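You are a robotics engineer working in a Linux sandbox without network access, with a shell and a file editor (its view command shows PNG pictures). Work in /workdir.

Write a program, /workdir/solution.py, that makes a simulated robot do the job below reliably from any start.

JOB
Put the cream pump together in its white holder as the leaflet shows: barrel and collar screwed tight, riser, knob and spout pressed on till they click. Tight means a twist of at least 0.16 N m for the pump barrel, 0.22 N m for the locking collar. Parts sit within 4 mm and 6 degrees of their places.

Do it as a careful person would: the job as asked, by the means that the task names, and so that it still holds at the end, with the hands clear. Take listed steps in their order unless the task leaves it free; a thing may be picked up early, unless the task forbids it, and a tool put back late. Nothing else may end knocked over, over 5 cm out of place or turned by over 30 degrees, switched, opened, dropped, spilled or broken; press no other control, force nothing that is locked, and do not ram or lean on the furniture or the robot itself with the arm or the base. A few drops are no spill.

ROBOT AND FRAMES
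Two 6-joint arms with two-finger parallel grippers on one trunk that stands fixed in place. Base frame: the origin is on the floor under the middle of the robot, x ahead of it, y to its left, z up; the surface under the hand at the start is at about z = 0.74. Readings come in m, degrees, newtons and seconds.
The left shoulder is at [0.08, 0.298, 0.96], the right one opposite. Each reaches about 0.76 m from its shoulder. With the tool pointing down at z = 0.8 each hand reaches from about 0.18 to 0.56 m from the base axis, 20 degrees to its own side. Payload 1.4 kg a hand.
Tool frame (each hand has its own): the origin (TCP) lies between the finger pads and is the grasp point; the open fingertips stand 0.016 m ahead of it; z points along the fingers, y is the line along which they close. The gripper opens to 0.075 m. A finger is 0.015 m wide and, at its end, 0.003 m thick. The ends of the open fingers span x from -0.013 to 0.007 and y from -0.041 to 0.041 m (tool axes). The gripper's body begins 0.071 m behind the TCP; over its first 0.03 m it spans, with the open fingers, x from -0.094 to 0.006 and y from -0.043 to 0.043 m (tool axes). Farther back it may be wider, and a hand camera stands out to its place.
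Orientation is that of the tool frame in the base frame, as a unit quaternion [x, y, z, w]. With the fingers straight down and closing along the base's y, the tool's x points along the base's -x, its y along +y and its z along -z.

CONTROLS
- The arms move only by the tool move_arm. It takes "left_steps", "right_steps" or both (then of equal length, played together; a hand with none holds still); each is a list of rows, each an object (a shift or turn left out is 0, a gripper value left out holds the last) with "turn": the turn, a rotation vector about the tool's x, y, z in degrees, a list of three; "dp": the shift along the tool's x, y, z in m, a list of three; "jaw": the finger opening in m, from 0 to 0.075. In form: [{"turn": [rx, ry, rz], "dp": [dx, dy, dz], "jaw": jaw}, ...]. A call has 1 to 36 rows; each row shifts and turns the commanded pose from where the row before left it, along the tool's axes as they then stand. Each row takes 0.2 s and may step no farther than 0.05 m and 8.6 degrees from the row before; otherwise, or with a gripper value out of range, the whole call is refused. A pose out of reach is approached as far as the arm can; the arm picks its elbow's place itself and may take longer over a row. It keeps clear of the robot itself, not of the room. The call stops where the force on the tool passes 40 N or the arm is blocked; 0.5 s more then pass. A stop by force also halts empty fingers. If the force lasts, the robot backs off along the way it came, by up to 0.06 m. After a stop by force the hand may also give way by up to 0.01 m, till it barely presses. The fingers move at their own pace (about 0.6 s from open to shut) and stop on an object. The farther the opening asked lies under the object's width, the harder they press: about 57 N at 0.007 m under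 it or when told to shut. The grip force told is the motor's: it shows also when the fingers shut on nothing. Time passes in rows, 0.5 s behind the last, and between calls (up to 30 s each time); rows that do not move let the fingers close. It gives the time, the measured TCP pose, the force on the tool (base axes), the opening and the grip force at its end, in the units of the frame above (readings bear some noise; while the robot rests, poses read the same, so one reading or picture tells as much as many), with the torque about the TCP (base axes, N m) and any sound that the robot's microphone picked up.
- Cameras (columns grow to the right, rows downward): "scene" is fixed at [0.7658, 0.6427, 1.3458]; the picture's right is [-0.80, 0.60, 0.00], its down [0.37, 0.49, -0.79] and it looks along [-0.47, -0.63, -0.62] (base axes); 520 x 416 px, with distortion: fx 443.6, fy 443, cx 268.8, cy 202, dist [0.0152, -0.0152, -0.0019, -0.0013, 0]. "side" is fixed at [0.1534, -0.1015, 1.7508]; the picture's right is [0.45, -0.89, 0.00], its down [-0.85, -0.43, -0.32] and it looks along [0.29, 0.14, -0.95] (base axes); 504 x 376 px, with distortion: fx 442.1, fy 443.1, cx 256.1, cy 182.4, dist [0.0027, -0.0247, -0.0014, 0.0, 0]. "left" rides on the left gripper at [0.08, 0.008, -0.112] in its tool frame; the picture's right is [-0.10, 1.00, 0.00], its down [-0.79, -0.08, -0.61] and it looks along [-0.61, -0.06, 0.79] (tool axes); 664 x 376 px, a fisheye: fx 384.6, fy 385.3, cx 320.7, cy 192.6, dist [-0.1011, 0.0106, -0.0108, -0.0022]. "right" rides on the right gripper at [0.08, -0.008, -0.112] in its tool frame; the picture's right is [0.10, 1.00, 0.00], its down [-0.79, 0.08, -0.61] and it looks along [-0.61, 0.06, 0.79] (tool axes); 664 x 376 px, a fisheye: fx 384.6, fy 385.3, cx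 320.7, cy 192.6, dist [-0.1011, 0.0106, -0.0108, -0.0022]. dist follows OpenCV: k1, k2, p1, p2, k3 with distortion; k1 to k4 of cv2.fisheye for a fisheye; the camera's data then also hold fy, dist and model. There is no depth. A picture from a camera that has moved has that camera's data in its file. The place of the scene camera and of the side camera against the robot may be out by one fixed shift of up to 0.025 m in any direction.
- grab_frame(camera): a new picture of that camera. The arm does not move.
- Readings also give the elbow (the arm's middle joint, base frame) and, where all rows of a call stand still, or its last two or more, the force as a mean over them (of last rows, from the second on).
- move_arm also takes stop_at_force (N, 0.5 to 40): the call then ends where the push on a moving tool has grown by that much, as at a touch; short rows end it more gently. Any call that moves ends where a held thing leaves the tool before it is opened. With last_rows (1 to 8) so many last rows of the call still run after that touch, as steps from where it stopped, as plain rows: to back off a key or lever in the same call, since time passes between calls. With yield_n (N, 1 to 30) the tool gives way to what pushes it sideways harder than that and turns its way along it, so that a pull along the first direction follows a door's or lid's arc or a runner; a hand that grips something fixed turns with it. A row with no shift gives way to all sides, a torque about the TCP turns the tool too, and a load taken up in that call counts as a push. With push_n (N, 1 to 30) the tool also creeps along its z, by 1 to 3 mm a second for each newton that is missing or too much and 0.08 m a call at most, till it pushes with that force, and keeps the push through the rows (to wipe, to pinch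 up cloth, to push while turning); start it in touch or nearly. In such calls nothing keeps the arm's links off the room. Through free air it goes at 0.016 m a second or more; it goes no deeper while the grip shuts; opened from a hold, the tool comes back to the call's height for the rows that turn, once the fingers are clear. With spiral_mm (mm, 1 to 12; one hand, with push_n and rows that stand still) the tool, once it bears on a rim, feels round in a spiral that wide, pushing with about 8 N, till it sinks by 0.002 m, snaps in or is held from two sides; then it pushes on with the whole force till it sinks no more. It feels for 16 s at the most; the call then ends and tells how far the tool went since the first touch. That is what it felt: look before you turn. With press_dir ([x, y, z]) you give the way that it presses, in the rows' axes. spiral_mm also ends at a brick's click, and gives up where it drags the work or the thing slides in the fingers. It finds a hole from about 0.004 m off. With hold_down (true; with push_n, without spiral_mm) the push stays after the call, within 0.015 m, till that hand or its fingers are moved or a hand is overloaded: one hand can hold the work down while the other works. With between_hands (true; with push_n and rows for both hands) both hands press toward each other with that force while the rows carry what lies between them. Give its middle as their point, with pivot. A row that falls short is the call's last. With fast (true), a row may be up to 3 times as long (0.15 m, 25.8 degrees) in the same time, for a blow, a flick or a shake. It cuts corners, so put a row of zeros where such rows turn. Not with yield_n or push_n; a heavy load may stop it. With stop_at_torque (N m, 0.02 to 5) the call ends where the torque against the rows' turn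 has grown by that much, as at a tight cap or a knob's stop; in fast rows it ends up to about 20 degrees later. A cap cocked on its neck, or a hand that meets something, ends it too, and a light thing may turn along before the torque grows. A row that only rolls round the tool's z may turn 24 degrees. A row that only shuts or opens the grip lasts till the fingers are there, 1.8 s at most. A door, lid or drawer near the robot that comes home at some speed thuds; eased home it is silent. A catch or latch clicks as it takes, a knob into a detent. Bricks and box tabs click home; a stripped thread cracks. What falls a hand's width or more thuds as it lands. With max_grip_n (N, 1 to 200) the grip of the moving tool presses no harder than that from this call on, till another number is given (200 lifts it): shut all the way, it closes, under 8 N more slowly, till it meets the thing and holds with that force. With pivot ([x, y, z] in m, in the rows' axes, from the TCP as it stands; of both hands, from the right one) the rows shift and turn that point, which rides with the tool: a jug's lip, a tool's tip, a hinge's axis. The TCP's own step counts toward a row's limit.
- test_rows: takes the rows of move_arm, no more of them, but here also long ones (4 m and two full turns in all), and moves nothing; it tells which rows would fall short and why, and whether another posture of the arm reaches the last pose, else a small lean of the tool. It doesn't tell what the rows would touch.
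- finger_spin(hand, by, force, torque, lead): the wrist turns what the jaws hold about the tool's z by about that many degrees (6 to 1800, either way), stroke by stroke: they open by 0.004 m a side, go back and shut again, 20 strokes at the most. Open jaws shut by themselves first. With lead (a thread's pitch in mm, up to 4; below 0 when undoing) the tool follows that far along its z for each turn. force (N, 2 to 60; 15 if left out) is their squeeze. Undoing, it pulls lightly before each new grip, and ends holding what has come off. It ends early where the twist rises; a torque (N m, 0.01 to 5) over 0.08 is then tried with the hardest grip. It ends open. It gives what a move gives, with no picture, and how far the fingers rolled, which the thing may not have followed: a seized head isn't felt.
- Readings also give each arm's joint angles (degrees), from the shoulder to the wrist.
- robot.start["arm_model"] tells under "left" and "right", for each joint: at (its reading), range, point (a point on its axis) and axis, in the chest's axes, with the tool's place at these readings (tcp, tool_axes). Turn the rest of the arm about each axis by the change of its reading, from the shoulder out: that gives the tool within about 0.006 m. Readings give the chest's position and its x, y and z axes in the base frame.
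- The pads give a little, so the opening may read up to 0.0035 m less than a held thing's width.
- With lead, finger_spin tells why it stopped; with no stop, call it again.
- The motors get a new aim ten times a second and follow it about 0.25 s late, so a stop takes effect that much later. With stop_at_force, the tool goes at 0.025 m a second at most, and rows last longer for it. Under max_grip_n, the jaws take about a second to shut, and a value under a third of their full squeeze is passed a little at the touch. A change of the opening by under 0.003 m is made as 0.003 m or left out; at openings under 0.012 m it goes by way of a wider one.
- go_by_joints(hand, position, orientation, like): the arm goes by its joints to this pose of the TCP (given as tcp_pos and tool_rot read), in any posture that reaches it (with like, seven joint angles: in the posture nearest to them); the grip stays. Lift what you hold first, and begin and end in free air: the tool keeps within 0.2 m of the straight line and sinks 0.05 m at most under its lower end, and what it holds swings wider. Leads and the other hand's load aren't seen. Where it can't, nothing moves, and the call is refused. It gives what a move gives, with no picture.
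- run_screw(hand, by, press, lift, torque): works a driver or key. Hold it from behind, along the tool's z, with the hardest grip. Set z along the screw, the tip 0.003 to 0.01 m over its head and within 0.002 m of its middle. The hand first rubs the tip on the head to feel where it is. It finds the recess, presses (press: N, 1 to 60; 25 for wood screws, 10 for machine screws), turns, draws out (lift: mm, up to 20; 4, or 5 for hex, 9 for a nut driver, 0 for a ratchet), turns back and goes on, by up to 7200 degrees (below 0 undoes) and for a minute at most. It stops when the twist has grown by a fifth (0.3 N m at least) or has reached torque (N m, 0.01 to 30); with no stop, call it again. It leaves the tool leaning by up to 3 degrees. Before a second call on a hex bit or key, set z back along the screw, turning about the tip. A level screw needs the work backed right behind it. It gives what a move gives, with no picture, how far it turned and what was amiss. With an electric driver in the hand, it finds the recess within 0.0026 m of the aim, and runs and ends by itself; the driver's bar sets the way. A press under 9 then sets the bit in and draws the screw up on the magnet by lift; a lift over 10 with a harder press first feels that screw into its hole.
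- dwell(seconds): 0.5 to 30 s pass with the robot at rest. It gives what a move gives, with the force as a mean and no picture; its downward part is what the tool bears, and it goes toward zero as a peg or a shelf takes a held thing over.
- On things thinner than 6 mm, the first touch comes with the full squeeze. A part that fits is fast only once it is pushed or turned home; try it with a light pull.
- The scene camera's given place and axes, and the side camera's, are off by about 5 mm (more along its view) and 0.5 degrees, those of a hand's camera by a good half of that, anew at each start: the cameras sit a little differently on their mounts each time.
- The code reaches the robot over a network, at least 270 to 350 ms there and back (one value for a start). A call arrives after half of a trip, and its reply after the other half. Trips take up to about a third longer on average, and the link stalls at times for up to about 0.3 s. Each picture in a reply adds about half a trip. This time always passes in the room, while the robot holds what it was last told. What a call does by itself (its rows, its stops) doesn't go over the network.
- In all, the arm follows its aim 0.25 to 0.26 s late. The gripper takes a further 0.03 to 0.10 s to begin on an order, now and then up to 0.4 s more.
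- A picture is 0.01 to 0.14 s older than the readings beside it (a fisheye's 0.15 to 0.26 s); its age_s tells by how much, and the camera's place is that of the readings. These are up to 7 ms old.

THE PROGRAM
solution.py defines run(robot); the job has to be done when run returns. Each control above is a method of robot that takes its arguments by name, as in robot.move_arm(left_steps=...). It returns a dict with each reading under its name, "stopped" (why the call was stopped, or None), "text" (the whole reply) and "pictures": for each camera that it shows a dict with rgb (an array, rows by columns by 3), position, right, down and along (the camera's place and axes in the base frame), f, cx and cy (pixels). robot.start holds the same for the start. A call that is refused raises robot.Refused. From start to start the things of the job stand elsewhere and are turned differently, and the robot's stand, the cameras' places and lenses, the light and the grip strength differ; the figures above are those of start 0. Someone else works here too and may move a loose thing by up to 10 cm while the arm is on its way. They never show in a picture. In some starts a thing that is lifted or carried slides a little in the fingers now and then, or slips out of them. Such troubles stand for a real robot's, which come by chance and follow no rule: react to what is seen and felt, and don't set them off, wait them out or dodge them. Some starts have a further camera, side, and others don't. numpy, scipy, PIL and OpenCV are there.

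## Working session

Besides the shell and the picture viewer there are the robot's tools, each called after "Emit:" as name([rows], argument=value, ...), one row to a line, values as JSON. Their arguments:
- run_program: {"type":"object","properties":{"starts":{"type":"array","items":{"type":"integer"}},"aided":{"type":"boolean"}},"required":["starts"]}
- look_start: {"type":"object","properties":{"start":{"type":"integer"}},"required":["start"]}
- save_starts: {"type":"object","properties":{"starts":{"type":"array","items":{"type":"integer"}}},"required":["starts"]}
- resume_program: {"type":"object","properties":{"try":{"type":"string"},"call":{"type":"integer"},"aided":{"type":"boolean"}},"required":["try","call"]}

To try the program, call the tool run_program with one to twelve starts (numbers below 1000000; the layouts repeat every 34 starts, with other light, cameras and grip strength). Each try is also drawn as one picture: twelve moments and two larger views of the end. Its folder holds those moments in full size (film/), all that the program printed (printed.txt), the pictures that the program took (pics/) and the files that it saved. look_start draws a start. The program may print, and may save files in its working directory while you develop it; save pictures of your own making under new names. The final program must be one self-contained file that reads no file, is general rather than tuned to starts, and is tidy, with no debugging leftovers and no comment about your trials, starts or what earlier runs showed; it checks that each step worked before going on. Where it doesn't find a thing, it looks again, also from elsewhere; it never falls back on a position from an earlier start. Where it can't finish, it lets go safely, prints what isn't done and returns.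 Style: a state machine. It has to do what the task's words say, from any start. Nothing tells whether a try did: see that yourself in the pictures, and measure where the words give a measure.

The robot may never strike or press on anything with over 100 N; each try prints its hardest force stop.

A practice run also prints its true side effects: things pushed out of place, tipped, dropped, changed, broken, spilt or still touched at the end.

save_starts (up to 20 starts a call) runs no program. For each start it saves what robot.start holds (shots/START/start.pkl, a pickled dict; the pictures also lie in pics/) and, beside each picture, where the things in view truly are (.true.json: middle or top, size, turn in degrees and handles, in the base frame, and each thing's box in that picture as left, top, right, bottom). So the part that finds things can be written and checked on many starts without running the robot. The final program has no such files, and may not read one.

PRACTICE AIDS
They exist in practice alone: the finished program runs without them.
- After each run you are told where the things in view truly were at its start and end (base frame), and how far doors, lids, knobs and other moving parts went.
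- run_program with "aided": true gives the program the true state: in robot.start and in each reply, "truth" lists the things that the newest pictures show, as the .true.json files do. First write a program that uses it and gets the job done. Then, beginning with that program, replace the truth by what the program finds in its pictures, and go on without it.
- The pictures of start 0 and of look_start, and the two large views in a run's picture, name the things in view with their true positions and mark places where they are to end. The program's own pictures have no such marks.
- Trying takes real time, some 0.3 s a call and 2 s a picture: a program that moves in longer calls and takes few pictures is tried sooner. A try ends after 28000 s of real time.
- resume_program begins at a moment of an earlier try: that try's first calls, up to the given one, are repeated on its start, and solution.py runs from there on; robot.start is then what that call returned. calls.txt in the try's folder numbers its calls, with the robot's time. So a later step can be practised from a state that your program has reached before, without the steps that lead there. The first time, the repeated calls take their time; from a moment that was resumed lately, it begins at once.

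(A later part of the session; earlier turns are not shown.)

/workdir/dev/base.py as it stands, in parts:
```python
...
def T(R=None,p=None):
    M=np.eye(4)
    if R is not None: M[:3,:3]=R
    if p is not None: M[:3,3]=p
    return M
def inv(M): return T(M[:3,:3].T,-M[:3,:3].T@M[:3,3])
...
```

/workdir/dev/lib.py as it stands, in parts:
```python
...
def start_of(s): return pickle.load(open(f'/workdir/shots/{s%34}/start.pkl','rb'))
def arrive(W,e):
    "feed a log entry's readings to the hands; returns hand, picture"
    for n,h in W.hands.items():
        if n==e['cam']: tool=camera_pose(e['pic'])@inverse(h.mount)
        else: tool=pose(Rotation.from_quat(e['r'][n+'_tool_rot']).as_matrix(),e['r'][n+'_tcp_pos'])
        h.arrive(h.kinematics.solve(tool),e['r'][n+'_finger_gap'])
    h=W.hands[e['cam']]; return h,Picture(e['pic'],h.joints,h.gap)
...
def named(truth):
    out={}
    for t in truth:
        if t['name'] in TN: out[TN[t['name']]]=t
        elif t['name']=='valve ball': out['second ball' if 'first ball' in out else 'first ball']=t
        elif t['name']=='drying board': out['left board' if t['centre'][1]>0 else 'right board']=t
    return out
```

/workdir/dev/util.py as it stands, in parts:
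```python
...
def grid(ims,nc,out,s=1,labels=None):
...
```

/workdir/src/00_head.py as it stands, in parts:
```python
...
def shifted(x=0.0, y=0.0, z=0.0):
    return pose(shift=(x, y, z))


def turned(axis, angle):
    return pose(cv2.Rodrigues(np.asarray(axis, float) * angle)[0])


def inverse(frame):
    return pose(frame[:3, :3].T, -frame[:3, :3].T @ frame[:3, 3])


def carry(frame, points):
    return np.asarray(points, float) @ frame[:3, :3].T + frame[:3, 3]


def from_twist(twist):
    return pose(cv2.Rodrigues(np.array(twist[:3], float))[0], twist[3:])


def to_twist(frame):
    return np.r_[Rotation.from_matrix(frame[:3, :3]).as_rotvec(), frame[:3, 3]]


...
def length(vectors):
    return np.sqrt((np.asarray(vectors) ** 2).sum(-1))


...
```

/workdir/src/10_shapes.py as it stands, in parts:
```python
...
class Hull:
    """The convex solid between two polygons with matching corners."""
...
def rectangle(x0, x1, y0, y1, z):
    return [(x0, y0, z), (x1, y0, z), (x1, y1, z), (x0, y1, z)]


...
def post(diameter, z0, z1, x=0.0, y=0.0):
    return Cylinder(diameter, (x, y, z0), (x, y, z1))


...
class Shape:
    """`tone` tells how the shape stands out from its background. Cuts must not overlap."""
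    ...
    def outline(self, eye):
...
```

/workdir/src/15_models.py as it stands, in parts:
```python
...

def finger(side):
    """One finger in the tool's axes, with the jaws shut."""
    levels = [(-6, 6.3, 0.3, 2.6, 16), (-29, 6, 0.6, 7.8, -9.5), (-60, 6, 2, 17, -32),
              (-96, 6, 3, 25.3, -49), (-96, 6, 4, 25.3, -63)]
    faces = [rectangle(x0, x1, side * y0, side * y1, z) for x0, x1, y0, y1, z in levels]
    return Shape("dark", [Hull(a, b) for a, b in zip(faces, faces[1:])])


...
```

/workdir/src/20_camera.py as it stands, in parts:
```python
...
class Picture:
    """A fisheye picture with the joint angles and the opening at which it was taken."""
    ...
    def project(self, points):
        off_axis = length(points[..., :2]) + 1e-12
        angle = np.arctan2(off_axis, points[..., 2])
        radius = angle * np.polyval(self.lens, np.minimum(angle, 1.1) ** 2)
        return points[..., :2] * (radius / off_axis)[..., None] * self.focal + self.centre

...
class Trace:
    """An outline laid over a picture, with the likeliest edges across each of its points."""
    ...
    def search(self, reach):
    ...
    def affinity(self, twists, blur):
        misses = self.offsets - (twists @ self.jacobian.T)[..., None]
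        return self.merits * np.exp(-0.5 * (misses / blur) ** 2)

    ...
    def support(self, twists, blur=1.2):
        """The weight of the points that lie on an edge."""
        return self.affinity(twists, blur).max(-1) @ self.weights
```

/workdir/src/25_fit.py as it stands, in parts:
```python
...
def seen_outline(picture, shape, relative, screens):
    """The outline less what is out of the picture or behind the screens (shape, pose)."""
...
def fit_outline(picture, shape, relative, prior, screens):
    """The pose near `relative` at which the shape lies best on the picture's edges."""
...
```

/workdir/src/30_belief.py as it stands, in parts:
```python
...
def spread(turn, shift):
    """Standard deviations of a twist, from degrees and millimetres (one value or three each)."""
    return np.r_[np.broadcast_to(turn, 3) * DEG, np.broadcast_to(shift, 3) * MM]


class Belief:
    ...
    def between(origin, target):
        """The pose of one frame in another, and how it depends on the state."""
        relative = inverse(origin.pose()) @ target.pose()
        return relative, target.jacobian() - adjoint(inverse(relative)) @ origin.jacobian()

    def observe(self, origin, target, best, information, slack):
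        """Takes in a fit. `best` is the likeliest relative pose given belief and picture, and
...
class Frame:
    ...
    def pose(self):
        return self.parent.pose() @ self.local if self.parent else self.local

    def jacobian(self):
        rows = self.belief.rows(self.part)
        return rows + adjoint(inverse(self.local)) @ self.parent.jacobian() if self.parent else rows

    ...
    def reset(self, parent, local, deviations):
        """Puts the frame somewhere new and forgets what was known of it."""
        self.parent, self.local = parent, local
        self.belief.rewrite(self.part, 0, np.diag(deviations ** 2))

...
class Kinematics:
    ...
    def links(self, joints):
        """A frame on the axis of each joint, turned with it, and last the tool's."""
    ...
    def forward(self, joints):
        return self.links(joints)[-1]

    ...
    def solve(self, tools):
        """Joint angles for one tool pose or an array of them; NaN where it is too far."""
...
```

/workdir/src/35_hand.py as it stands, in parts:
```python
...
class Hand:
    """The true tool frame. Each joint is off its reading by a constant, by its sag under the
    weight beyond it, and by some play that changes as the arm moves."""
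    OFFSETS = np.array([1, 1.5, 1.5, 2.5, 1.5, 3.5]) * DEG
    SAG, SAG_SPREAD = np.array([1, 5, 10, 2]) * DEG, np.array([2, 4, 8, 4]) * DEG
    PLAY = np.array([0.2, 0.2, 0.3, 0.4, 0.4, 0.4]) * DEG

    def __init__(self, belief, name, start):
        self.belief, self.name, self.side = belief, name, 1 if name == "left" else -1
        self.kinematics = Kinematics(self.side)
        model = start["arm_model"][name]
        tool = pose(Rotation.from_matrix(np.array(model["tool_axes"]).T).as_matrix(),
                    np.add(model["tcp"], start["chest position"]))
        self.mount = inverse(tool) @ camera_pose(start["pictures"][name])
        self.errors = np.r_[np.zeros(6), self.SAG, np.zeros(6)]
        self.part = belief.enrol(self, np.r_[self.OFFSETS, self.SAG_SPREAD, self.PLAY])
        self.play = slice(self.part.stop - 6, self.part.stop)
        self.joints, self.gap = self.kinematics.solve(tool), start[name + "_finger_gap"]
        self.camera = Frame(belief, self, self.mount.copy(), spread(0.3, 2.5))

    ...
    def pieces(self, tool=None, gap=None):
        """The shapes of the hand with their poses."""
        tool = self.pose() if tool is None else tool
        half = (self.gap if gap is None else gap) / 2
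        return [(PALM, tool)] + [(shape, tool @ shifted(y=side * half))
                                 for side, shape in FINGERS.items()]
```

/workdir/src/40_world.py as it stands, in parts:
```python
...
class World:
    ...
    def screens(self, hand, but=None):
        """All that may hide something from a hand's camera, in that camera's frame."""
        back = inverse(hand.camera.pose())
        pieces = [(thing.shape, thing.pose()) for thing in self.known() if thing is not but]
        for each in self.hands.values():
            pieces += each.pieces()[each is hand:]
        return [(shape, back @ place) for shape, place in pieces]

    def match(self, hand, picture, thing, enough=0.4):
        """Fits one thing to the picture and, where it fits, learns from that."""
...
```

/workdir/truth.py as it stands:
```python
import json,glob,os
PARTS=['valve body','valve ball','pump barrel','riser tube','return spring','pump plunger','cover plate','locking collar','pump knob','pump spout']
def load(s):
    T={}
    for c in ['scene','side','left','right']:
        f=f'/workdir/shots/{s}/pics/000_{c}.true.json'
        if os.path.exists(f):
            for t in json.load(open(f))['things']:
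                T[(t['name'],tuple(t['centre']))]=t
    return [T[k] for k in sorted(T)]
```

View /workdir/tmp/a.png

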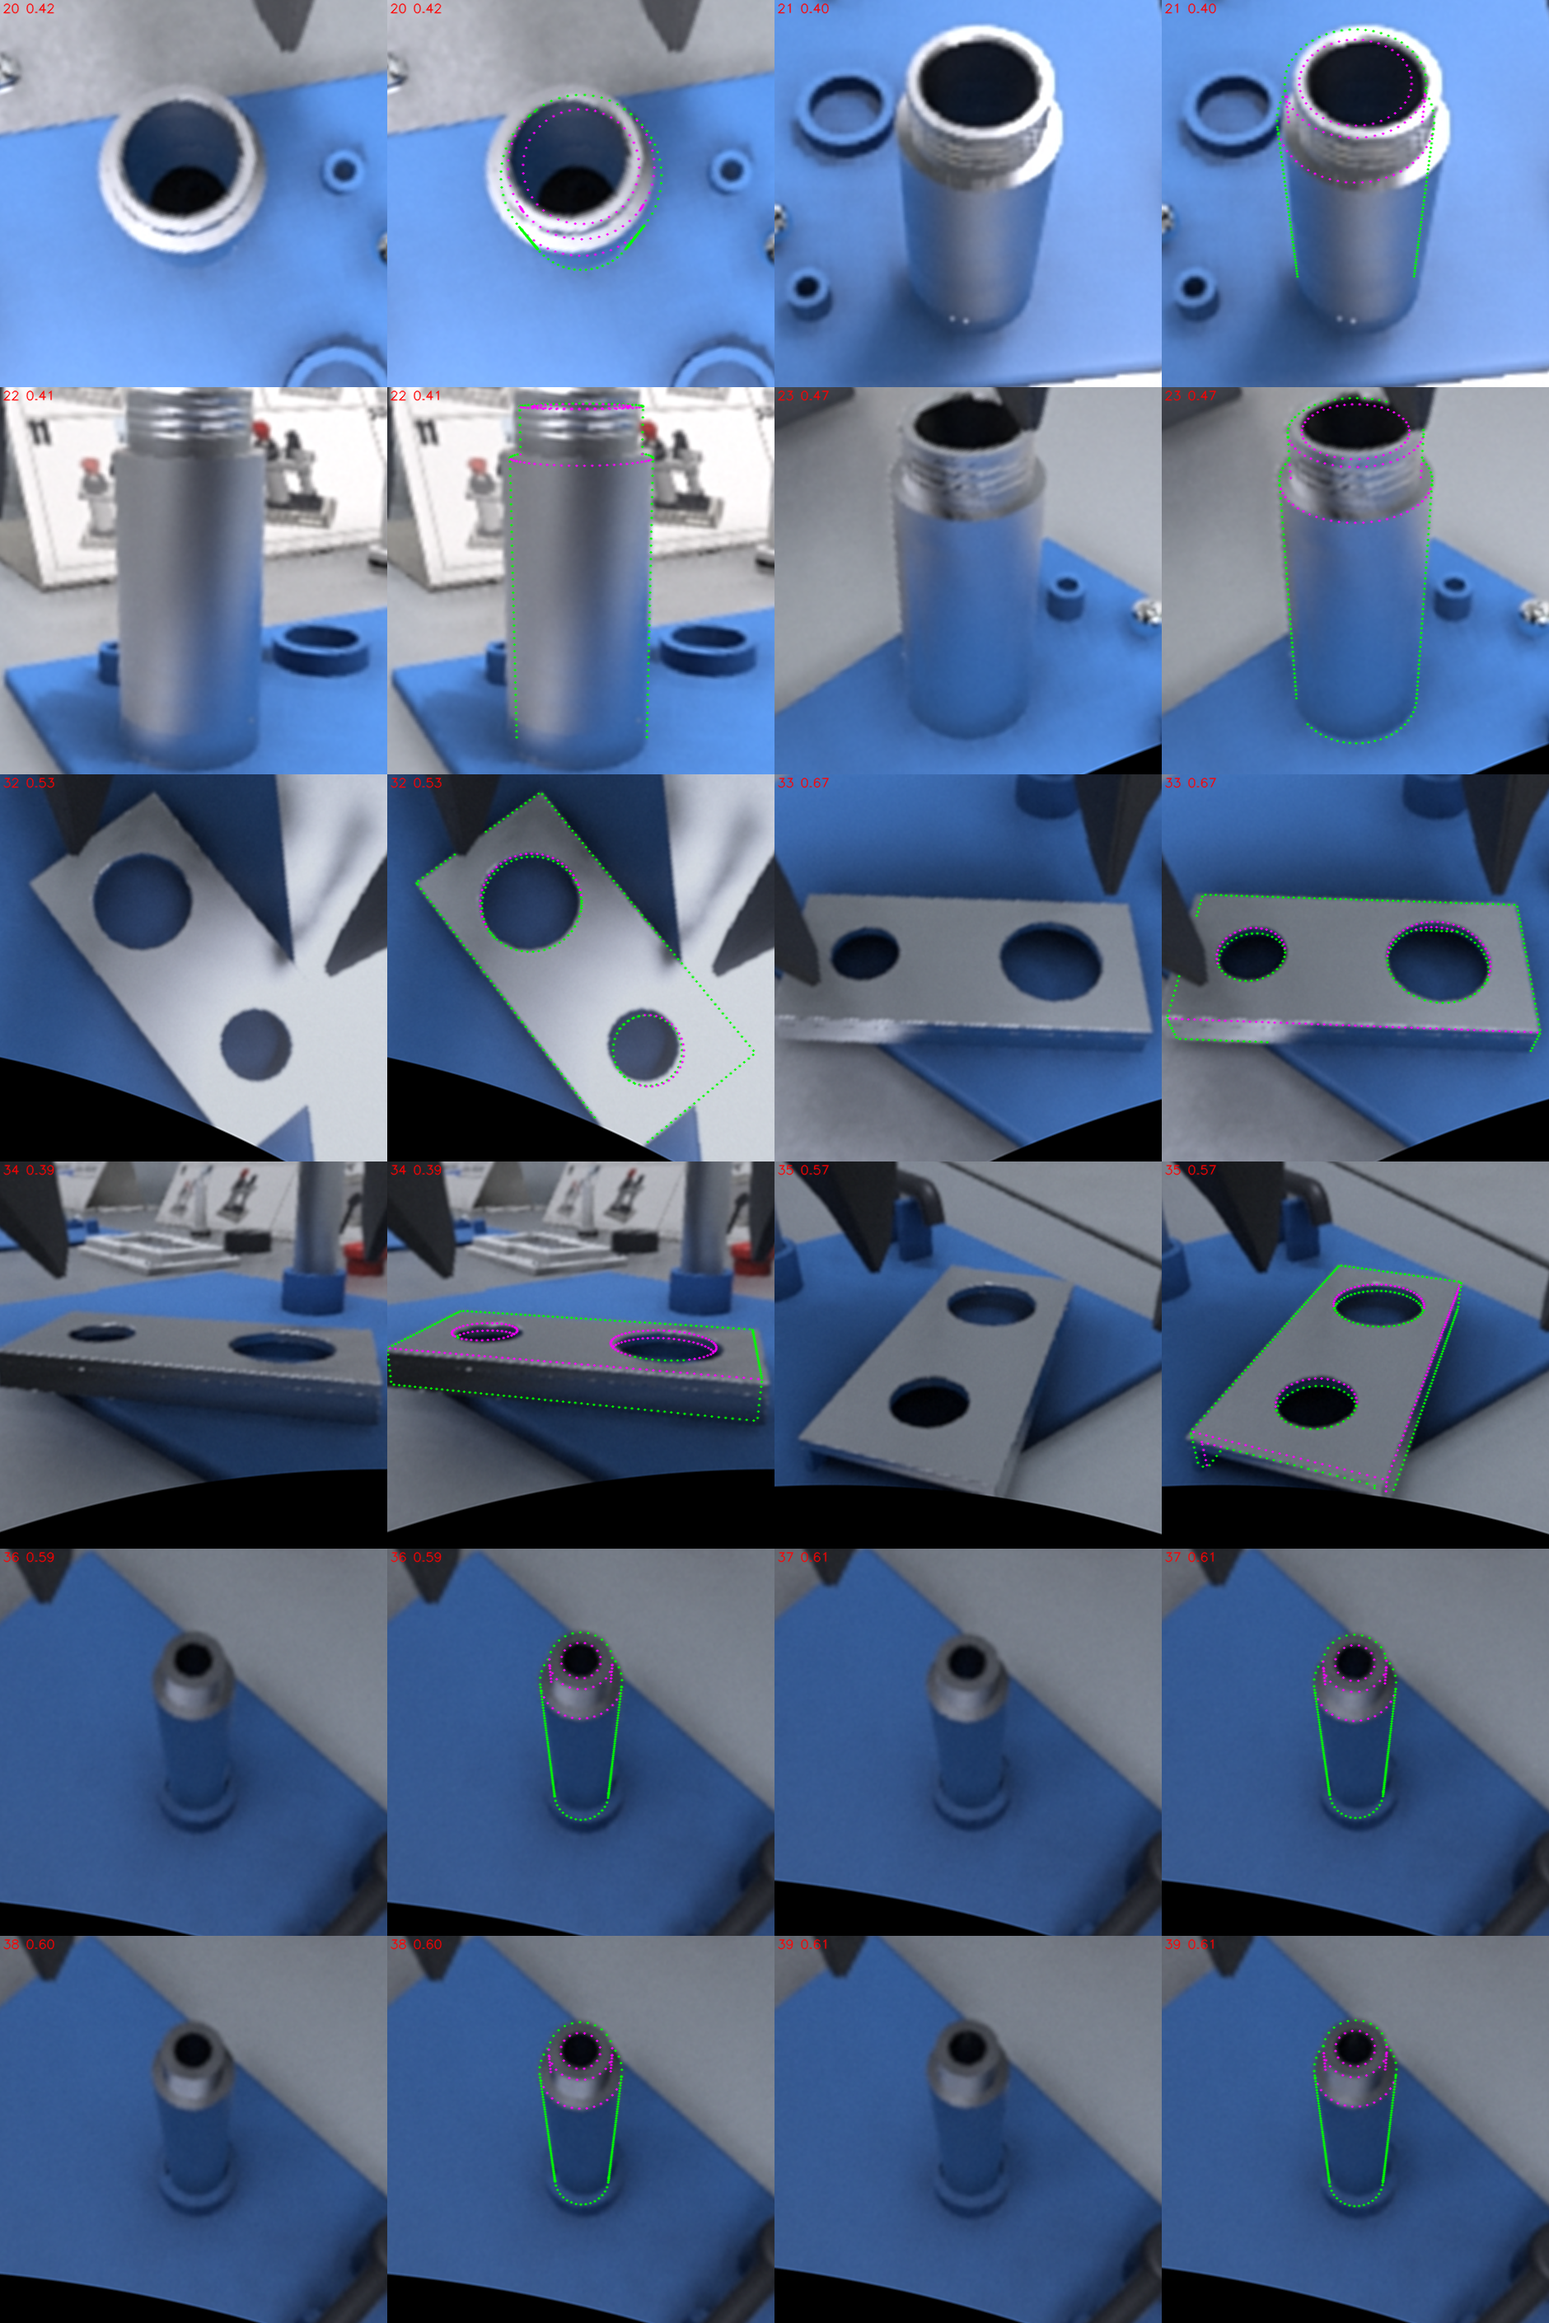

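```bash
cd /workdir && cat > dev/t4.py <<'EOF'
from lib import *
data={}
for s in (0,17):
    W=World(start_of(s)); T=named(load(s))
    for n,t in T.items():
        th=W.things[n]; R=turned(EZ,t['yaw']*DEG)
        if 'board' in n: th.reset(None,shifted(*t['centre'][:2],0.748)@R,spread((0.02,0.02,0.5),(0.4,0.4,0.05))); th.known=True
    L=pickle.load(open(f'runs/004_start{s}/log.pkl','rb')); prev={n:h.joints for n,h in W.hands.items()}; rows=[]
    for rep in range(2):
      rows=[]
      for i,e in enumerate(L):
        h,p=arrive(W,e); obs=[]
        for n in ('left board','right board'):
            f=W.match(h,p,W.things[n])
            if f and f.share>0.45 and f.expected>20:
                g=fit_outline(p,BOARD,f.relative,np.diag(spread(0.15,0.5)**2),W.screens(h,W.things[n]))
                for k in range(3): g=g and fit_outline(p,BOARD,g.relative,np.diag(spread(0.15,0.5)**2),W.screens(h,W.things[n]))
                if g: obs.append((n,g))
        rows.append((h.name,h.joints,h.joints-prev[h.name],obs,e['r'])); prev[h.name]=h.joints
    data[s]=(W,rows)
pickle.dump(data,open('tmp/t4.pkl','wb'))
EOF
python dev/t4.py
cat > dev/t5.py <<'EOF'
from lib import *
from scipy.optimize import least_squares
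data=pickle.load(open('tmp/t4.pkl','rb'))
def loads(h,q):
    _,shoulder,elbow,wrist,yaw,roll,tool=h.kinematics.links(q)
    grip=carry(tool,(-0.04,0,-0.11))
    masses=[(grip,1.0),(0.4*elbow[:3,3]+0.6*wrist[:3,3],1.0),(0.5*shoulder[:3,3]+0.5*elbow[:3,3],1.4)]
    l=[sum(m*np.cross(EZ,p-f[:3,3])@f[:3,a] for p,m in masses[:c]) for f,a,c in ((shoulder,1,3),(elbow,1,2),(wrist,1,1),(yaw,0,1))]
    return np.r_[0,l,tool[2,1]*0.01]
def feats(h,q,d,mode):
    l=loads(h,q); F=[np.eye(6)]; sg=[np.full(6,3.)]
    F.append(np.diag(l-[0,.7,.38,0,0,0])); sg.append(np.array([1,10,10,20,20,50]))
    if 'd' in mode: F.append(np.diag(np.sign(d))); sg.append(np.full(6,.5))
    if 's' in mode: F.append(np.diag(np.tanh(l/0.004))); sg.append(np.full(6,.5))
    if 'g' in mode: F.append(np.diag(q-[0,.5,1.5,.8,0,0])); sg.append(np.full(6,1))
    if 'h' in mode: F+= [np.diag(np.sin(2*q)),np.diag(np.cos(2*q))]; sg+=[np.full(6,.5)]*2
    return np.hstack(F),np.concatenate(sg)*DEG
for mode in ('','d','s','g','ds','dsg','dsgh'):
  print('mode',mode)
  for s,(W,rows) in data.items():
    for hn,h in W.hands.items():
        R=[(q,feats(h,q,d,mode)[0],obs) for n,q,d,obs,r in rows if n==hn and obs]; sg=feats(h,R[0][0],R[0][0],mode)[1]; k=len(sg)
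        sig=np.r_[sg,spread(0.3,2.5),spread((.02,.02,.3),(.4,.4,.05)),spread((.02,.02,.3),(.4,.4,.05))]
        Ls={id(g):np.linalg.cholesky(np.linalg.inv(np.linalg.inv(g.information+1e-3*np.eye(6))+np.diag(spread(.05,.15)**2))).T for q,F,obs in R for n,g in obs}
        def res(x):
            out=[x/sig]
            for q,F,obs in R:
                C=h.kinematics.forward(q+F@x[:k])@h.mount@from_twist(x[k:k+6])
                for n,g in obs:
                    B=W.things[n].local@from_twist(x[k+6:k+12] if n[0]=='l' else x[k+12:])
                    out.append(Ls[id(g)]@to_twist(inverse(g.relative)@inverse(C)@B))
            return np.concatenate(out)
        r=least_squares(res,np.zeros(len(sig)),x_scale=sig,loss='soft_l1',f_scale=2,max_nfev=12)
        print(s,hn[0],len(R),'cost %.0f rms %.2f'%(r.cost,np.sqrt(np.mean(r.fun[len(sig):]**2))), (r.x[:k]/DEG).round(2) if mode in('ds','dsg') else '',(r.x[k:k+6]/spread(1,1)).round(1) if mode=='ds' else '')
EOF
python dev/t5.py
```

```text
mode Traceback (most recent call last):
  File "/workdir/dev/t5.py", line 24, in <module>
    Ls={id(g):np.linalg.cholesky(np.linalg.inv(np.linalg.inv(g.information+1e-3*np.eye(6))+np.diag(spread(.05,.15)**2))).T for q,F,obs in R for n,g in obs}
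              ~~~~~~~~~~~~~~~~~~^^^^^^^^^^^^^^^^^^^^^^^^^^^^^^^^^^^^^^^^^^^^^^^^^^^^^^^^^^^^^^^^^^^^^^^^^^^^^^^^^^^^^^^^
    r = gufunc(a, signature=signature)
    raise LinAlgError("Matrix is not positive definite")
numpy.linalg.LinAlgError: Matrix is not positive definite
```

```bash
cd /workdir && python - <<'EOF'
p='dev/t5.py'; s=open(p).read()
s=s.replace("np.linalg.cholesky(np.linalg.inv(np.linalg.inv(g.information+1e-3*np.eye(6))+np.diag(spread(.05,.15)**2))).T","root(g.information)")
s=s.replace("def feats","def root(A):\n    S=spread(.05,.15); w,V=np.linalg.eigh(A*np.outer(S,S)); w=np.maximum(w,0); return (np.sqrt(w/(1+w))[:,None]*V.T)/S\ndef feats")
open(p,'w').write(s)
EOF
time python dev/t5.py
```

```text
mode 
0 l 30 cost 1226 rms 6.47  
0 r 28 cost 498 rms 3.35  
17 l 29 cost 500 rms 2.83  
17 r 29 cost 603 rms 3.19  
mode d
0 l 30 cost 1065 rms 5.66  
0 r 28 cost 563 rms 3.66  
17 l 29 cost 424 rms 2.50  
17 r 29 cost 913 rms 4.87  
mode s
0 l 30 cost 1201 rms 6.46  
0 r 28 cost 497 rms 3.40  
17 l 29 cost 534 rms 2.98  
17 r 29 cost 922 rms 4.85  
mode g
0 l 30 cost 1002 rms 5.26  
0 r 28 cost 434 rms 2.88  
17 l 29 cost 457 rms 2.70  
17 r 29 cost 499 rms 2.98  
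mode ds
0 l 30 cost 1160 rms 6.07 [ 0.88  1.11 -0.58  2.04 -0.19  1.65 -0.    0.54  2.88  9.44  1.21 -1.9  -0.11 -0.13  0.05 -0.05  0.14 -0.05  0.    0.03 -0.02  0.04 -0.01 -0.04] [-0.   0.1  0.1  0.6  0.3 -0.2]
0 r 28 cost 451 rms 3.12 [-0.79  1.41 -1.97  2.99 -0.14 -3.73 -0.   -0.41  5.75  0.88 -8.16  4.78 -0.05 -0.02  0.01 -0.02 -0.03 -0.03  0.    0.04 -0.05  0.11  0.07  0.05] [-0.2  0.1  0.1 -2.4  0.1  5.4]
17 l 29 cost 468 rms 2.72 [ 0.4  -0.13 -0.29 -0.03  0.89  3.43 -0.    1.46  2.79  9.12 -2.94  0.53 -0.02 -0.06  0.05  0.02  0.04 -0.02 -0.   -0.   -0.01  0.04  0.14  0.03] [-0.2  0.2  0.1  2.2  0.4 -1.7]
17 r 29 cost 990 rms 5.29 [-0.57 -1.4   1.34 -1.26 -0.08  4.2  -0.    2.87  1.58 10.89  8.67 16.62 -0.03 -0.08 -0.06 -0.04 -0.12  0.08  0.   -0.04  0.04  0.11  0.12  0.36] [-0.3 -0.   0.1 -1.8 -2.  -4.4]
mode dsg
0 l 30 cost 1113 rms 5.73 [ 0.61  0.89 -0.25  1.88 -0.3   1.51  0.    0.54  2.51  8.33  1.14 -0.65 -0.07 -0.1   0.05 -0.07  0.11 -0.01  0.    0.02 -0.01  0.05  0.02 -0.01 -0.4  -0.01 -0.05 -0.1
 -0.03 -0.1 ] 
0 r 28 cost 447 rms 3.01 [-0.69  1.43 -1.84  2.6  -0.14 -3.71  0.    0.54  5.57  2.4  -1.42  9.09 -0.05 -0.04 -0.   -0.03 -0.04 -0.03  0.    0.04 -0.05  0.12  0.11  0.18 -0.21 -0.28  0.26  0.47
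  0.51 -0.03] 
17 l 29 cost 370 rms 2.38 [ 0.68 -0.17 -0.51  0.34  0.96  3.57  0.    2.04  3.35  5.34  3.3  -1.97 -0.1  -0.08  0.02  0.01  0.   -0.07  0.   -0.   -0.01 -0.    0.09 -0.04  0.47 -0.07  0.31 -0.27
  0.18  0.11] 
17 r 29 cost 550 rms 3.19 [-1.24 -1.39  1.41 -1.43 -0.2   4.29  0.    3.95  5.64  6.67 11.63 -4.65 -0.06  0.01  0.03 -0.   -0.04  0.02  0.   -0.04  0.04  0.04 -0.07 -0.09  1.21  0.07  0.64  0.26
  0.11  0.06] 
mode dsgh
0 l 30 cost 907 rms 4.89  
0 r 28 cost 409 rms 2.89  
17 l 29 cost 323 rms 2.13  
17 r 29 cost 715 rms 3.84  
real	0m55.392s
user	0m55.331s
sys	0m0.048s
```

```bash
cd /workdir && cat > dev/t6.py <<'EOF'
from lib import *
W=World(start_of(0)); L=pickle.load(open('runs/006_start0/log.pkl','rb'))
print([(i,e['cam'],e['r'].get(e['cam']+'_finger_gap')) for i,e in enumerate(L)])
ims=[]
for e in L[:12]:
    if e['cam'] not in W.hands: continue
    h,p=arrive(W,e); im=cv2.resize((255*(p.rgb/255.)**0.55).astype(np.uint8),None,fx=1.4,fy=1.4,interpolation=cv2.INTER_CUBIC)
    pcs=[(sh,inverse(h.camera.pose())@pl) for sh,pl in h.pieces()[1:]]
    for sh,rel in pcs:
        o=seen_outline(p,sh,rel,[x for x in pcs if x[0] is not sh])
        for u,out in zip((p.project(carry(rel,o.points))+.5)*1.4-.5,o.outer): cv2.circle(im,tuple((u*16).astype(int)),14,(0,255,0) if out else (255,0,255),-1,cv2.LINE_AA,4)
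    ims.append(im[120:])
grid([ims[i] for i in (0,2,4,5)],2,'tmp/a.png')
EOF
python dev/t6.py
```

```text
[(0, 'left', 0.075), (1, 'left', 0.055), (2, 'left', 0.04), (3, 'left', 0.0251), (4, 'left', 0.014), (5, 'left', 0.0), (6, 'left', 0.075), (7, 'right', 0.075), (8, 'right', 0.055), (9, 'right', 0.04), (10, 'right', 0.0251), (11, 'right', 0.014), (12, 'right', 0.0), (13, 'right', 0.075), (14, 'right', 0.075), (15, 'right', 0.075), (16, 'scene', None), (17, 'side', None), (18, 'right', 0.075), (19, 'scene', None), (20, 'side', None), (21, 'right', 0.075), (22, 'scene', None), (23, 'side', None), (24, 'right', 0.075), (25, 'scene', None), (26, 'side', None), (27, 'right', 0.075), (28, 'scene', None), (29, 'side', None)]
```

View /workdir/tmp/a.png

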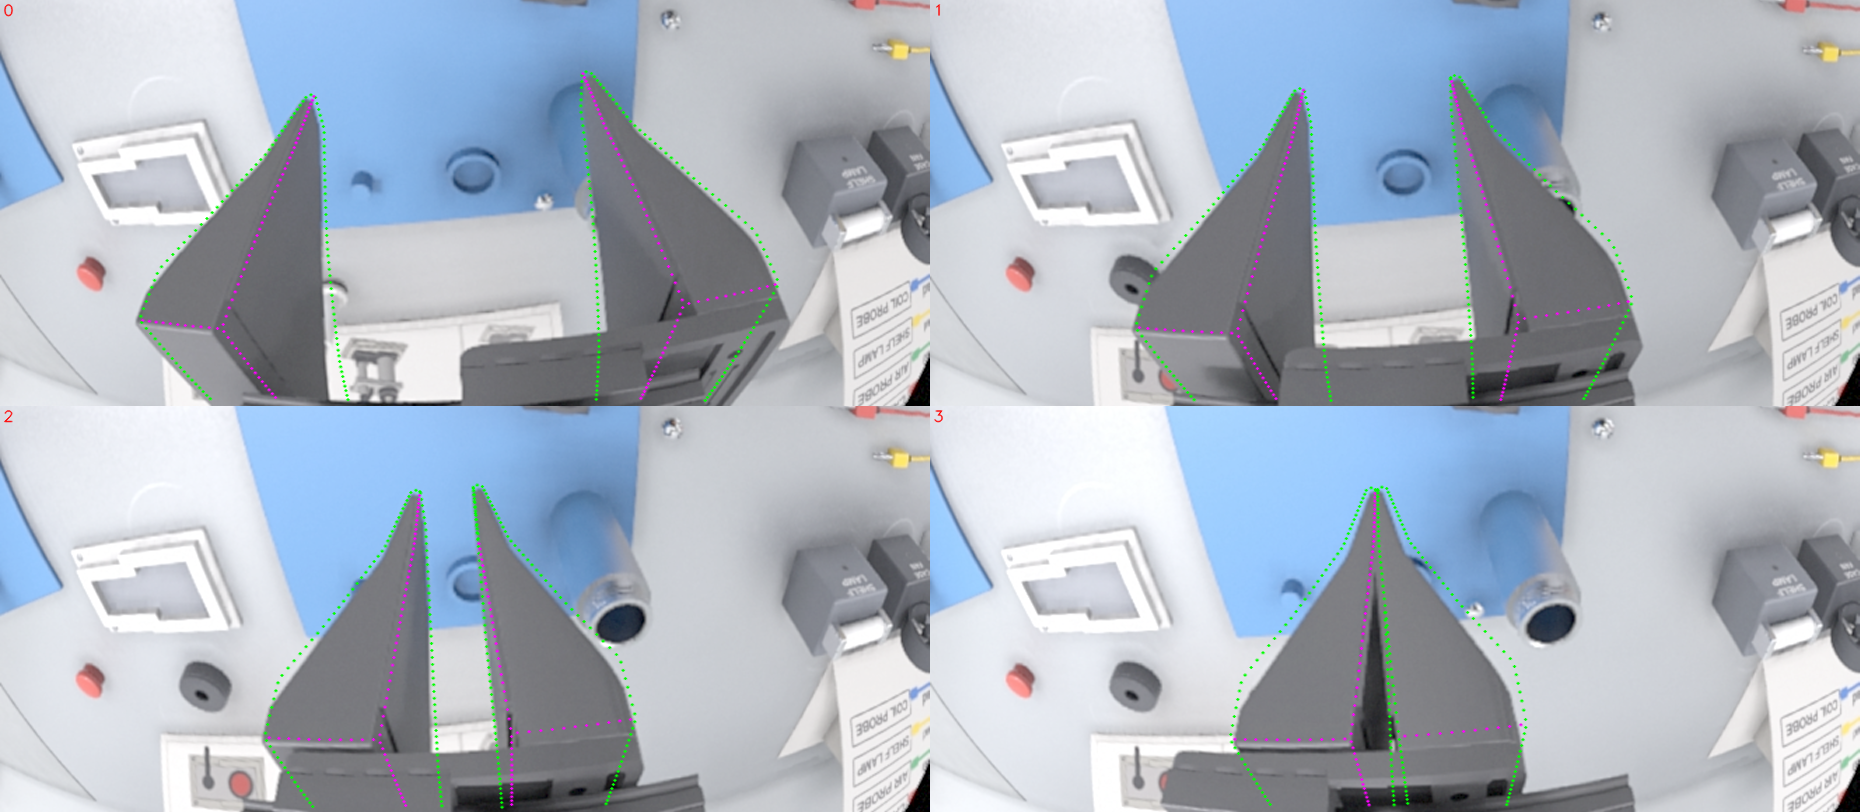

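```bash
cd /workdir && cat > dev/refine.py <<'EOF'
from lib import *
from scipy.spatial import cKDTree
def refine(make,p0,sig,views,groups,reaches=(6,5,4,3,2.5,2,2,2),verbose=True):
    """make(p)->dict key->Shape; views: dict(p,key,rel(fn of group twist),g,screens); groups: g->(sigma6)"""
    p=np.array(p0,float); sig=np.broadcast_to(np.array(sig,float),p.shape); G=list(groups); X={g:np.zeros(6) for g in G}; k=len(p)
    for reach in reaches:
        S=make(p); Sp=[make(p+0.25*np.eye(k)[j]) for j in range(k)]
        n=k+6*len(G); A=np.zeros((n,n)); b=np.zeros(n); tot=[0,0,0]
        A[:k,:k]=np.diag(1/sig**2); b[:k]=(p0-p)/sig**2
        for i,g in enumerate(G):
            sl=slice(k+6*i,k+6*i+6); A[sl,sl]=np.diag(1/groups[g]**2); b[sl]=-X[g]/groups[g]**2
        for v in views:
            sh=S[v['key']]; rel=v['rel'](X[v['g']]); scr=v['screens'](S,X[v['g']]) if callable(v['screens']) else v['screens']
            o=seen_outline(v['p'],sh,rel,scr)
            if 'keep' in v: o=o[v['keep'](o)]
            if len(o)<8: continue
            t=Trace(v['p'],sh,o,rel); t.search(reach); blur=reach/2.5
            sh_=t.affinity(np.zeros((1,6)),blur)[0]**2; sh_/=sh_.sum(-1,keepdims=True)+0.05; w=sh_.sum(-1); r=(sh_*t.offsets).sum(-1)/(w+1e-9); w=w*t.weights/max(blur,.7)**2
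            J=np.zeros((len(o),k+6)); eye=inverse(rel)[:3,3]; rate=t.jacobian[:,3:]
            for j in range(k):
                q=Sp[j][v['key']].outline(eye); d,ix=cKDTree(np.c_[q.points,q.normals*0.004]).query(np.c_[o.points,o.normals*0.004])
                dd=q.points[ix]-o.points; dd-=q.ways[ix]*(dd*q.ways[ix]).sum(1)[:,None]
                J[:,j]=np.where(length(dd)<0.0006,(dd*rate).sum(1)/0.25,0)
            D=np.array([to_twist(inverse(rel)@v['rel'](X[v['g']]+1e-5*e))/1e-5 for e in np.eye(6)]).T
            J[:,k:]=t.jacobian@D; i=G.index(v['g']); ix=np.r_[:k,k+6*i:k+6*i+6]
            A[np.ix_(ix,ix)]+=(J.T*w)@J; b[ix]+=(J.T*w)@r; tot[0]+=t.support(np.zeros((1,6)))[0]; tot[1]+=t.weights.sum()
            v['share']=t.support(np.zeros((1,6)))[0]/t.weights.sum()
        d=np.linalg.solve(A,b); p+=d[:k]
        for i,g in enumerate(G): X[g]+=d[k+6*i:k+6*i+6]
    if verbose: print('share %.3f'%(tot[0]/tot[1]),'\n p ',p.round(2),'\n sd',np.sqrt(np.diag(np.linalg.inv(A))[:k]).round(2))
    return p,X
EOF
cat > dev/t7.py <<'EOF'
from refine import *
Z=[16,-9.5,-21,-34,-48,-62]
#   back x, inner y, outer y for each level, then inner y at back
p0=np.array([-6,-29,-44,-62,-95, .3,.6,1.2,2,3,4, 2.6,7.8,12,17,24,25, 6.3,6,6, 16,-9.5,-48])
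def make(p):
    Zs=[p[20],p[21],-21,-34,p[22],-62]; bx=list(p[:5])+[p[4]]; fx=np.interp(Zs,[-62,-21,16],p[19:16:-1])
    out={}
    for side in (-1,1):
        F=[rectangle(bx[i],fx[i],side*p[5+i],side*p[11+i],Zs[i]) for i in range(6)]
        out[side]=Shape('dark',[Hull(a,b) for a,b in zip(F,F[1:])])
    return out
views=[];groups={}
def add(p,h,g):
    groups[g]=spread(0.3,2.5)
    for side in (-1,1):
        f=lambda x,side=side,m=h.mount,gap=p.gap: inverse(m@from_twist(x))@shifted(y=side*gap/2)
        views.append(dict(p=p,key=side,g=g,rel=f,screens=[(PALM,inverse(h.mount))],keep=lambda o:o.outer&(o.points[:,2]>-0.056)))
for s in range(34):
    st=start_of(s); W=World(st)
    for n,h in W.hands.items(): add(Picture(st['pictures'][n],h.joints,h.gap),h,(s,n))
W=World(start_of(0))
for e in pickle.load(open('runs/006_start0/log.pkl','rb'))[:13]:
    h,p=arrive(W,e)
    if 0.01<p.gap<0.07: add(p,h,(0,h.name))
p,X=refine(make,p0,[3]*5+[1]*6+[2]*6+[.5,1,1,.05,3,3],views,groups,(14,10,7,5,4,3,2))
M=np.array([X[g]/spread(1,1) for g in groups]); print(M[0::2].mean(0),M[1::2].mean(0),M.std(0)); print(M[:2],M[34:36]); print(np.round([v['share'] for v in views[:136:4]],2))
pickle.dump((p,X),open('tmp/fing.pkl','wb'))
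EOF
time python dev/t7.py
```

```text
Traceback (most recent call last):
  File "/workdir/dev/t7.py", line 25, in <module>
    p,X=refine(make,p0,[3]*5+[1]*6+[2]*6+[.5,1,1,.05,3,3],views,groups,(14,10,7,5,4,3,2))
        ~~~~~~^^^^^^^^^^^^^^^^^^^^^^^^^^^^^^^^^^^^^^^^^^^^^^^^^^^^^^^^^^^^^^^^^^^^^^^^^^^
  File "/workdir/dev/refine.py", line 30, in refine
    if verbose: print('share %.3f'%(tot[0]/tot[1]),'\n p ',p.round(2),'\n sd',np.sqrt(np.diag(np.linalg.inv(A))[:k]).round(2))
                                    ~~~~~~^~~~~~~
ZeroDivisionError: division by zero

real	0m4.961s
user	0m4.748s
sys	0m0.184s
```

```bash
cd /workdir && sed -i 's/screens=\[(PALM,inverse(h.mount))\]/screens=[(RAIL,inverse(h.mount))]/; s/^views=\[\];groups={}/RAIL=Shape("dark",[box(-96,8,-70,70,-88,-60)])\n&/' dev/t7.py && time python dev/t7.py
```

```text
share 0.812 
 p  [ -6.14 -28.69 -39.1  -57.42 -95.     0.02   0.7    1.64   3.45   3.     4.     2.75   7.61  12.35  17.08  22.24  24.9    5.91   5.32   7.38  15.99  -9.8  -48.53] 
 sd [0.28 0.39 0.47 2.41 3.   0.04 0.05 0.08 0.52 1.   1.   0.06 0.07 0.15 0.13 0.12 0.19 0.26 0.27 0.28 0.05 0.25 0.28]
[-0.018 -0.058 -0.002  0.078  0.121 -0.137] [ 0.008  0.18   0.061 -0.284 -0.583  0.898] [0.149 0.168 0.162 1.485 1.736 3.578]
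[[ 0.163  0.179 -0.085 -0.286 -0.997  3.914]
 [ 0.2    0.29   0.098 -4.371  0.06   8.967]] [[ 0.087  0.108  0.06   1.755  1.732  1.138]
 [-0.161  0.072  0.05  -2.892 -1.555 -0.913]]
[0.83 0.87 0.88 0.82 0.87 0.83 0.88 0.87 0.87 0.86 0.87 0.84 0.84 0.89 0.88 0.86 0.87 0.83 0.84 0.88 0.82 0.76 0.84 0.82 0.76 0.88 0.86 0.88 0.88 0.87 0.86 0.84 0.36
 0.81]
real	0m40.482s
user	0m39.327s
sys	0m0.761s
```

```bash
cd /workdir && python - <<'EOF'
p='src/15_models.py'; s=open(p).read()
a=s.index('def finger(side)')
s=s[:a]+'''def finger(side, opening=0.0):
    """The solids of one finger in the tool's axes."""
    levels = [(-6.1, 5.9, 0, 2.75, 16), (-28.7, 5.5, 0.7, 7.6, -9.8), (-39.1, 5.3, 1.6, 12.3, -21),
              (-57.4, 6, 3.2, 17.1, -34), (-95, 6.7, 3.2, 22.2, -48.5), (-95, 7.4, 4, 24.9, -62)]
    faces = [rectangle(x0, x1, side * (y0 + opening / 2), side * (y1 + opening / 2), z)
             for x0, x1, y0, y1, z in levels]
    return [Hull(a, b) for a, b in zip(faces, faces[1:])]


FINGERS = {side: Shape("dark", finger(side)) for side in (-1, 1)}
PALM = Shape("dark", [box(-96, 8, -62, 62, -88, -60), post(62, -200, -88, -44)], step=5)
CAMERA = Shape("dark", [box(-14, 70, -12, 12, -124, -114), box(64, 98, -24, 24, -132, -98)], step=5)
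'''
open(p,'w').write(s)
p='src/35_hand.py'; s=open(p).read()
s=s.replace("spread(0.3, 2.5))","spread(0.2, (1.8, 1.8, 3.8)))")
s=s.replace("return [(PALM, tool)] + [(shape, tool @ shifted(y=side * half))\n                                 for side, shape in FINGERS.items()]","fingers = [(shape, tool @ shifted(y=side * half)) for side, shape in FINGERS.items()]\n        return [(CAMERA, tool), (PALM, tool), *fingers]")
s=s.replace("SAG, SAG_SPREAD = np.array([1, 5, 10, 2]) * DEG, np.array([2, 4, 8, 4]) * DEG","SAG, SAG_SPREAD = np.array([1.5, 5, 6, 3]) * DEG, np.array([2, 3, 5, 4]) * DEG")
open(p,'w').write(s)
p='src/40_world.py'; s=open(p).read()
s+='''
    def match_fingers(self, hand, picture):
        """Learns from the fingers in the picture how the camera sits on the hand."""
        jaws = Shape("dark", finger(-1, picture.gap / MM) + finger(1, picture.gap / MM))
        relative, rows = self.belief.between(hand.camera, hand)
        slack = np.diag(spread(0.1, 0.15) ** 2)
        fit = fit_outline(picture, jaws, relative, rows @ self.belief.covariance @ rows.T + slack,
                          [(PALM, relative)])
        if fit.share > 0.4:
            self.belief.observe(hand.camera, hand, fit.relative, fit.information, slack)
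        return fit
'''
open(p,'w').write(s)
EOF
cat > dev/t8.py <<'EOF'
from lib import *
p,X=pickle.load(open('tmp/fing.pkl','rb')); D=[]
for s in range(34):
    st=start_of(s); W=World(st)
    for n,h in W.hands.items():
        f=W.match_fingers(h,Picture(st['pictures'][n],h.joints,h.gap)); x=to_twist(inverse(h.mount)@h.camera.local)/spread(1,1); d=x-X[s,n]/spread(1,1); D.append(d)
        if f.share<0.6 or abs(d[3:]).max()>1: print(s,n,round(f.share,2),x,d)
print(np.median(abs(np.array(D)),0))
EOF
python dev/t8.py
cat > dev/t1.py <<'EOF'
from lib import *
s=0
st=start_of(s); W=World(st); T=named(load(s))
for n,h in W.hands.items(): W.match_fingers(h,Picture(st['pictures'][n],h.joints,h.gap))
for n,t in T.items():
    th=W.things[n]; R=turned(EZ,t['yaw']*DEG)
    if 'board' in n: th.reset(None,shifted(*t['centre'][:2],0.748)@R,spread((0.02,0.02,0.5),(0.4,0.4,0.05)))
    else: th.reset(None,shifted(*t['centre'])@R@shifted(*-th.shape.centre),spread((t['tilt']+.1,t['tilt']+.1,1),(.4,.4,.4)))
    th.known=True
L=pickle.load(open(f'runs/004_start{s}/log.pkl','rb'))
for i,e in enumerate(L):
    h,p=arrive(W,e)
    for n in ('left board','right board'): f=W.match(h,p,W.things[n])
for h in W.hands.values(): print(h.errors/DEG, to_twist(inverse(h.mount)@h.camera.local)/spread(1,1))
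pickle.dump(W,open('tmp/W0.pkl','wb'))
# views for refinement: arm calibration only
W.things["holder"].reset(None,shifted(0.470,0.012,0.748)@turned(EZ,-90*DEG),spread(1,1))
out=[]
for run in ('004','005'):
  for i,e in enumerate(pickle.load(open(f'runs/{run}_start{s}/log.pkl','rb'))):
    h,p=arrive(W,e)
    for n in ('left board','right board'): W.match(h,p,W.things[n])
    out.append(dict(id=(run,i),p=p,C=h.camera.pose(),screens={n:W.screens(h,t) for n,t in W.things.items()}))
pickle.dump((out,{n:t.pose() for n,t in W.things.items()}),open('tmp/views0.pkl','wb'))
EOF
python dev/t1.py
```

```text
0 right 0.67 [ 0.04  -0.071  0.201 -3.359 -0.055  8.574] [-0.16  -0.361  0.103  1.012 -0.114 -0.393]
20 left 0.55 [ 0.131 -0.018 -0.115  1.106 -2.566 -0.986] [-0.023  0.052 -0.002 -0.19  -0.071  0.194]
21 left 0.48 [ 0.01  -0.116 -0.097 -1.707  0.879 -2.999] [-0.063  0.112  0.045 -0.288 -0.143 -0.015]
32 left 0.77 [ 0.364  0.006  0.229  0.47  -6.188 -3.804] [ 0.48  -0.052  0.089 -0.276 -5.99   2.282]
[0.043 0.081 0.033 0.23  0.116 0.086]
[ 0.702  1.302 -2.285  3.614 -0.233  1.348 -0.922  8.152  4.903  1.99   0.     0.    -0.     0.    -0.     0.   ] [-0.162  0.04   0.01   0.128 -1.576  3.556]
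[-0.317  1.718 -3.085  3.738  0.138 -3.442 -0.842  7.144  3.204  0.878  0.159  0.015 -0.194  0.008  0.485  0.282] [ 0.006  0.035  0.221 -3.556 -0.151  8.62 ]
```

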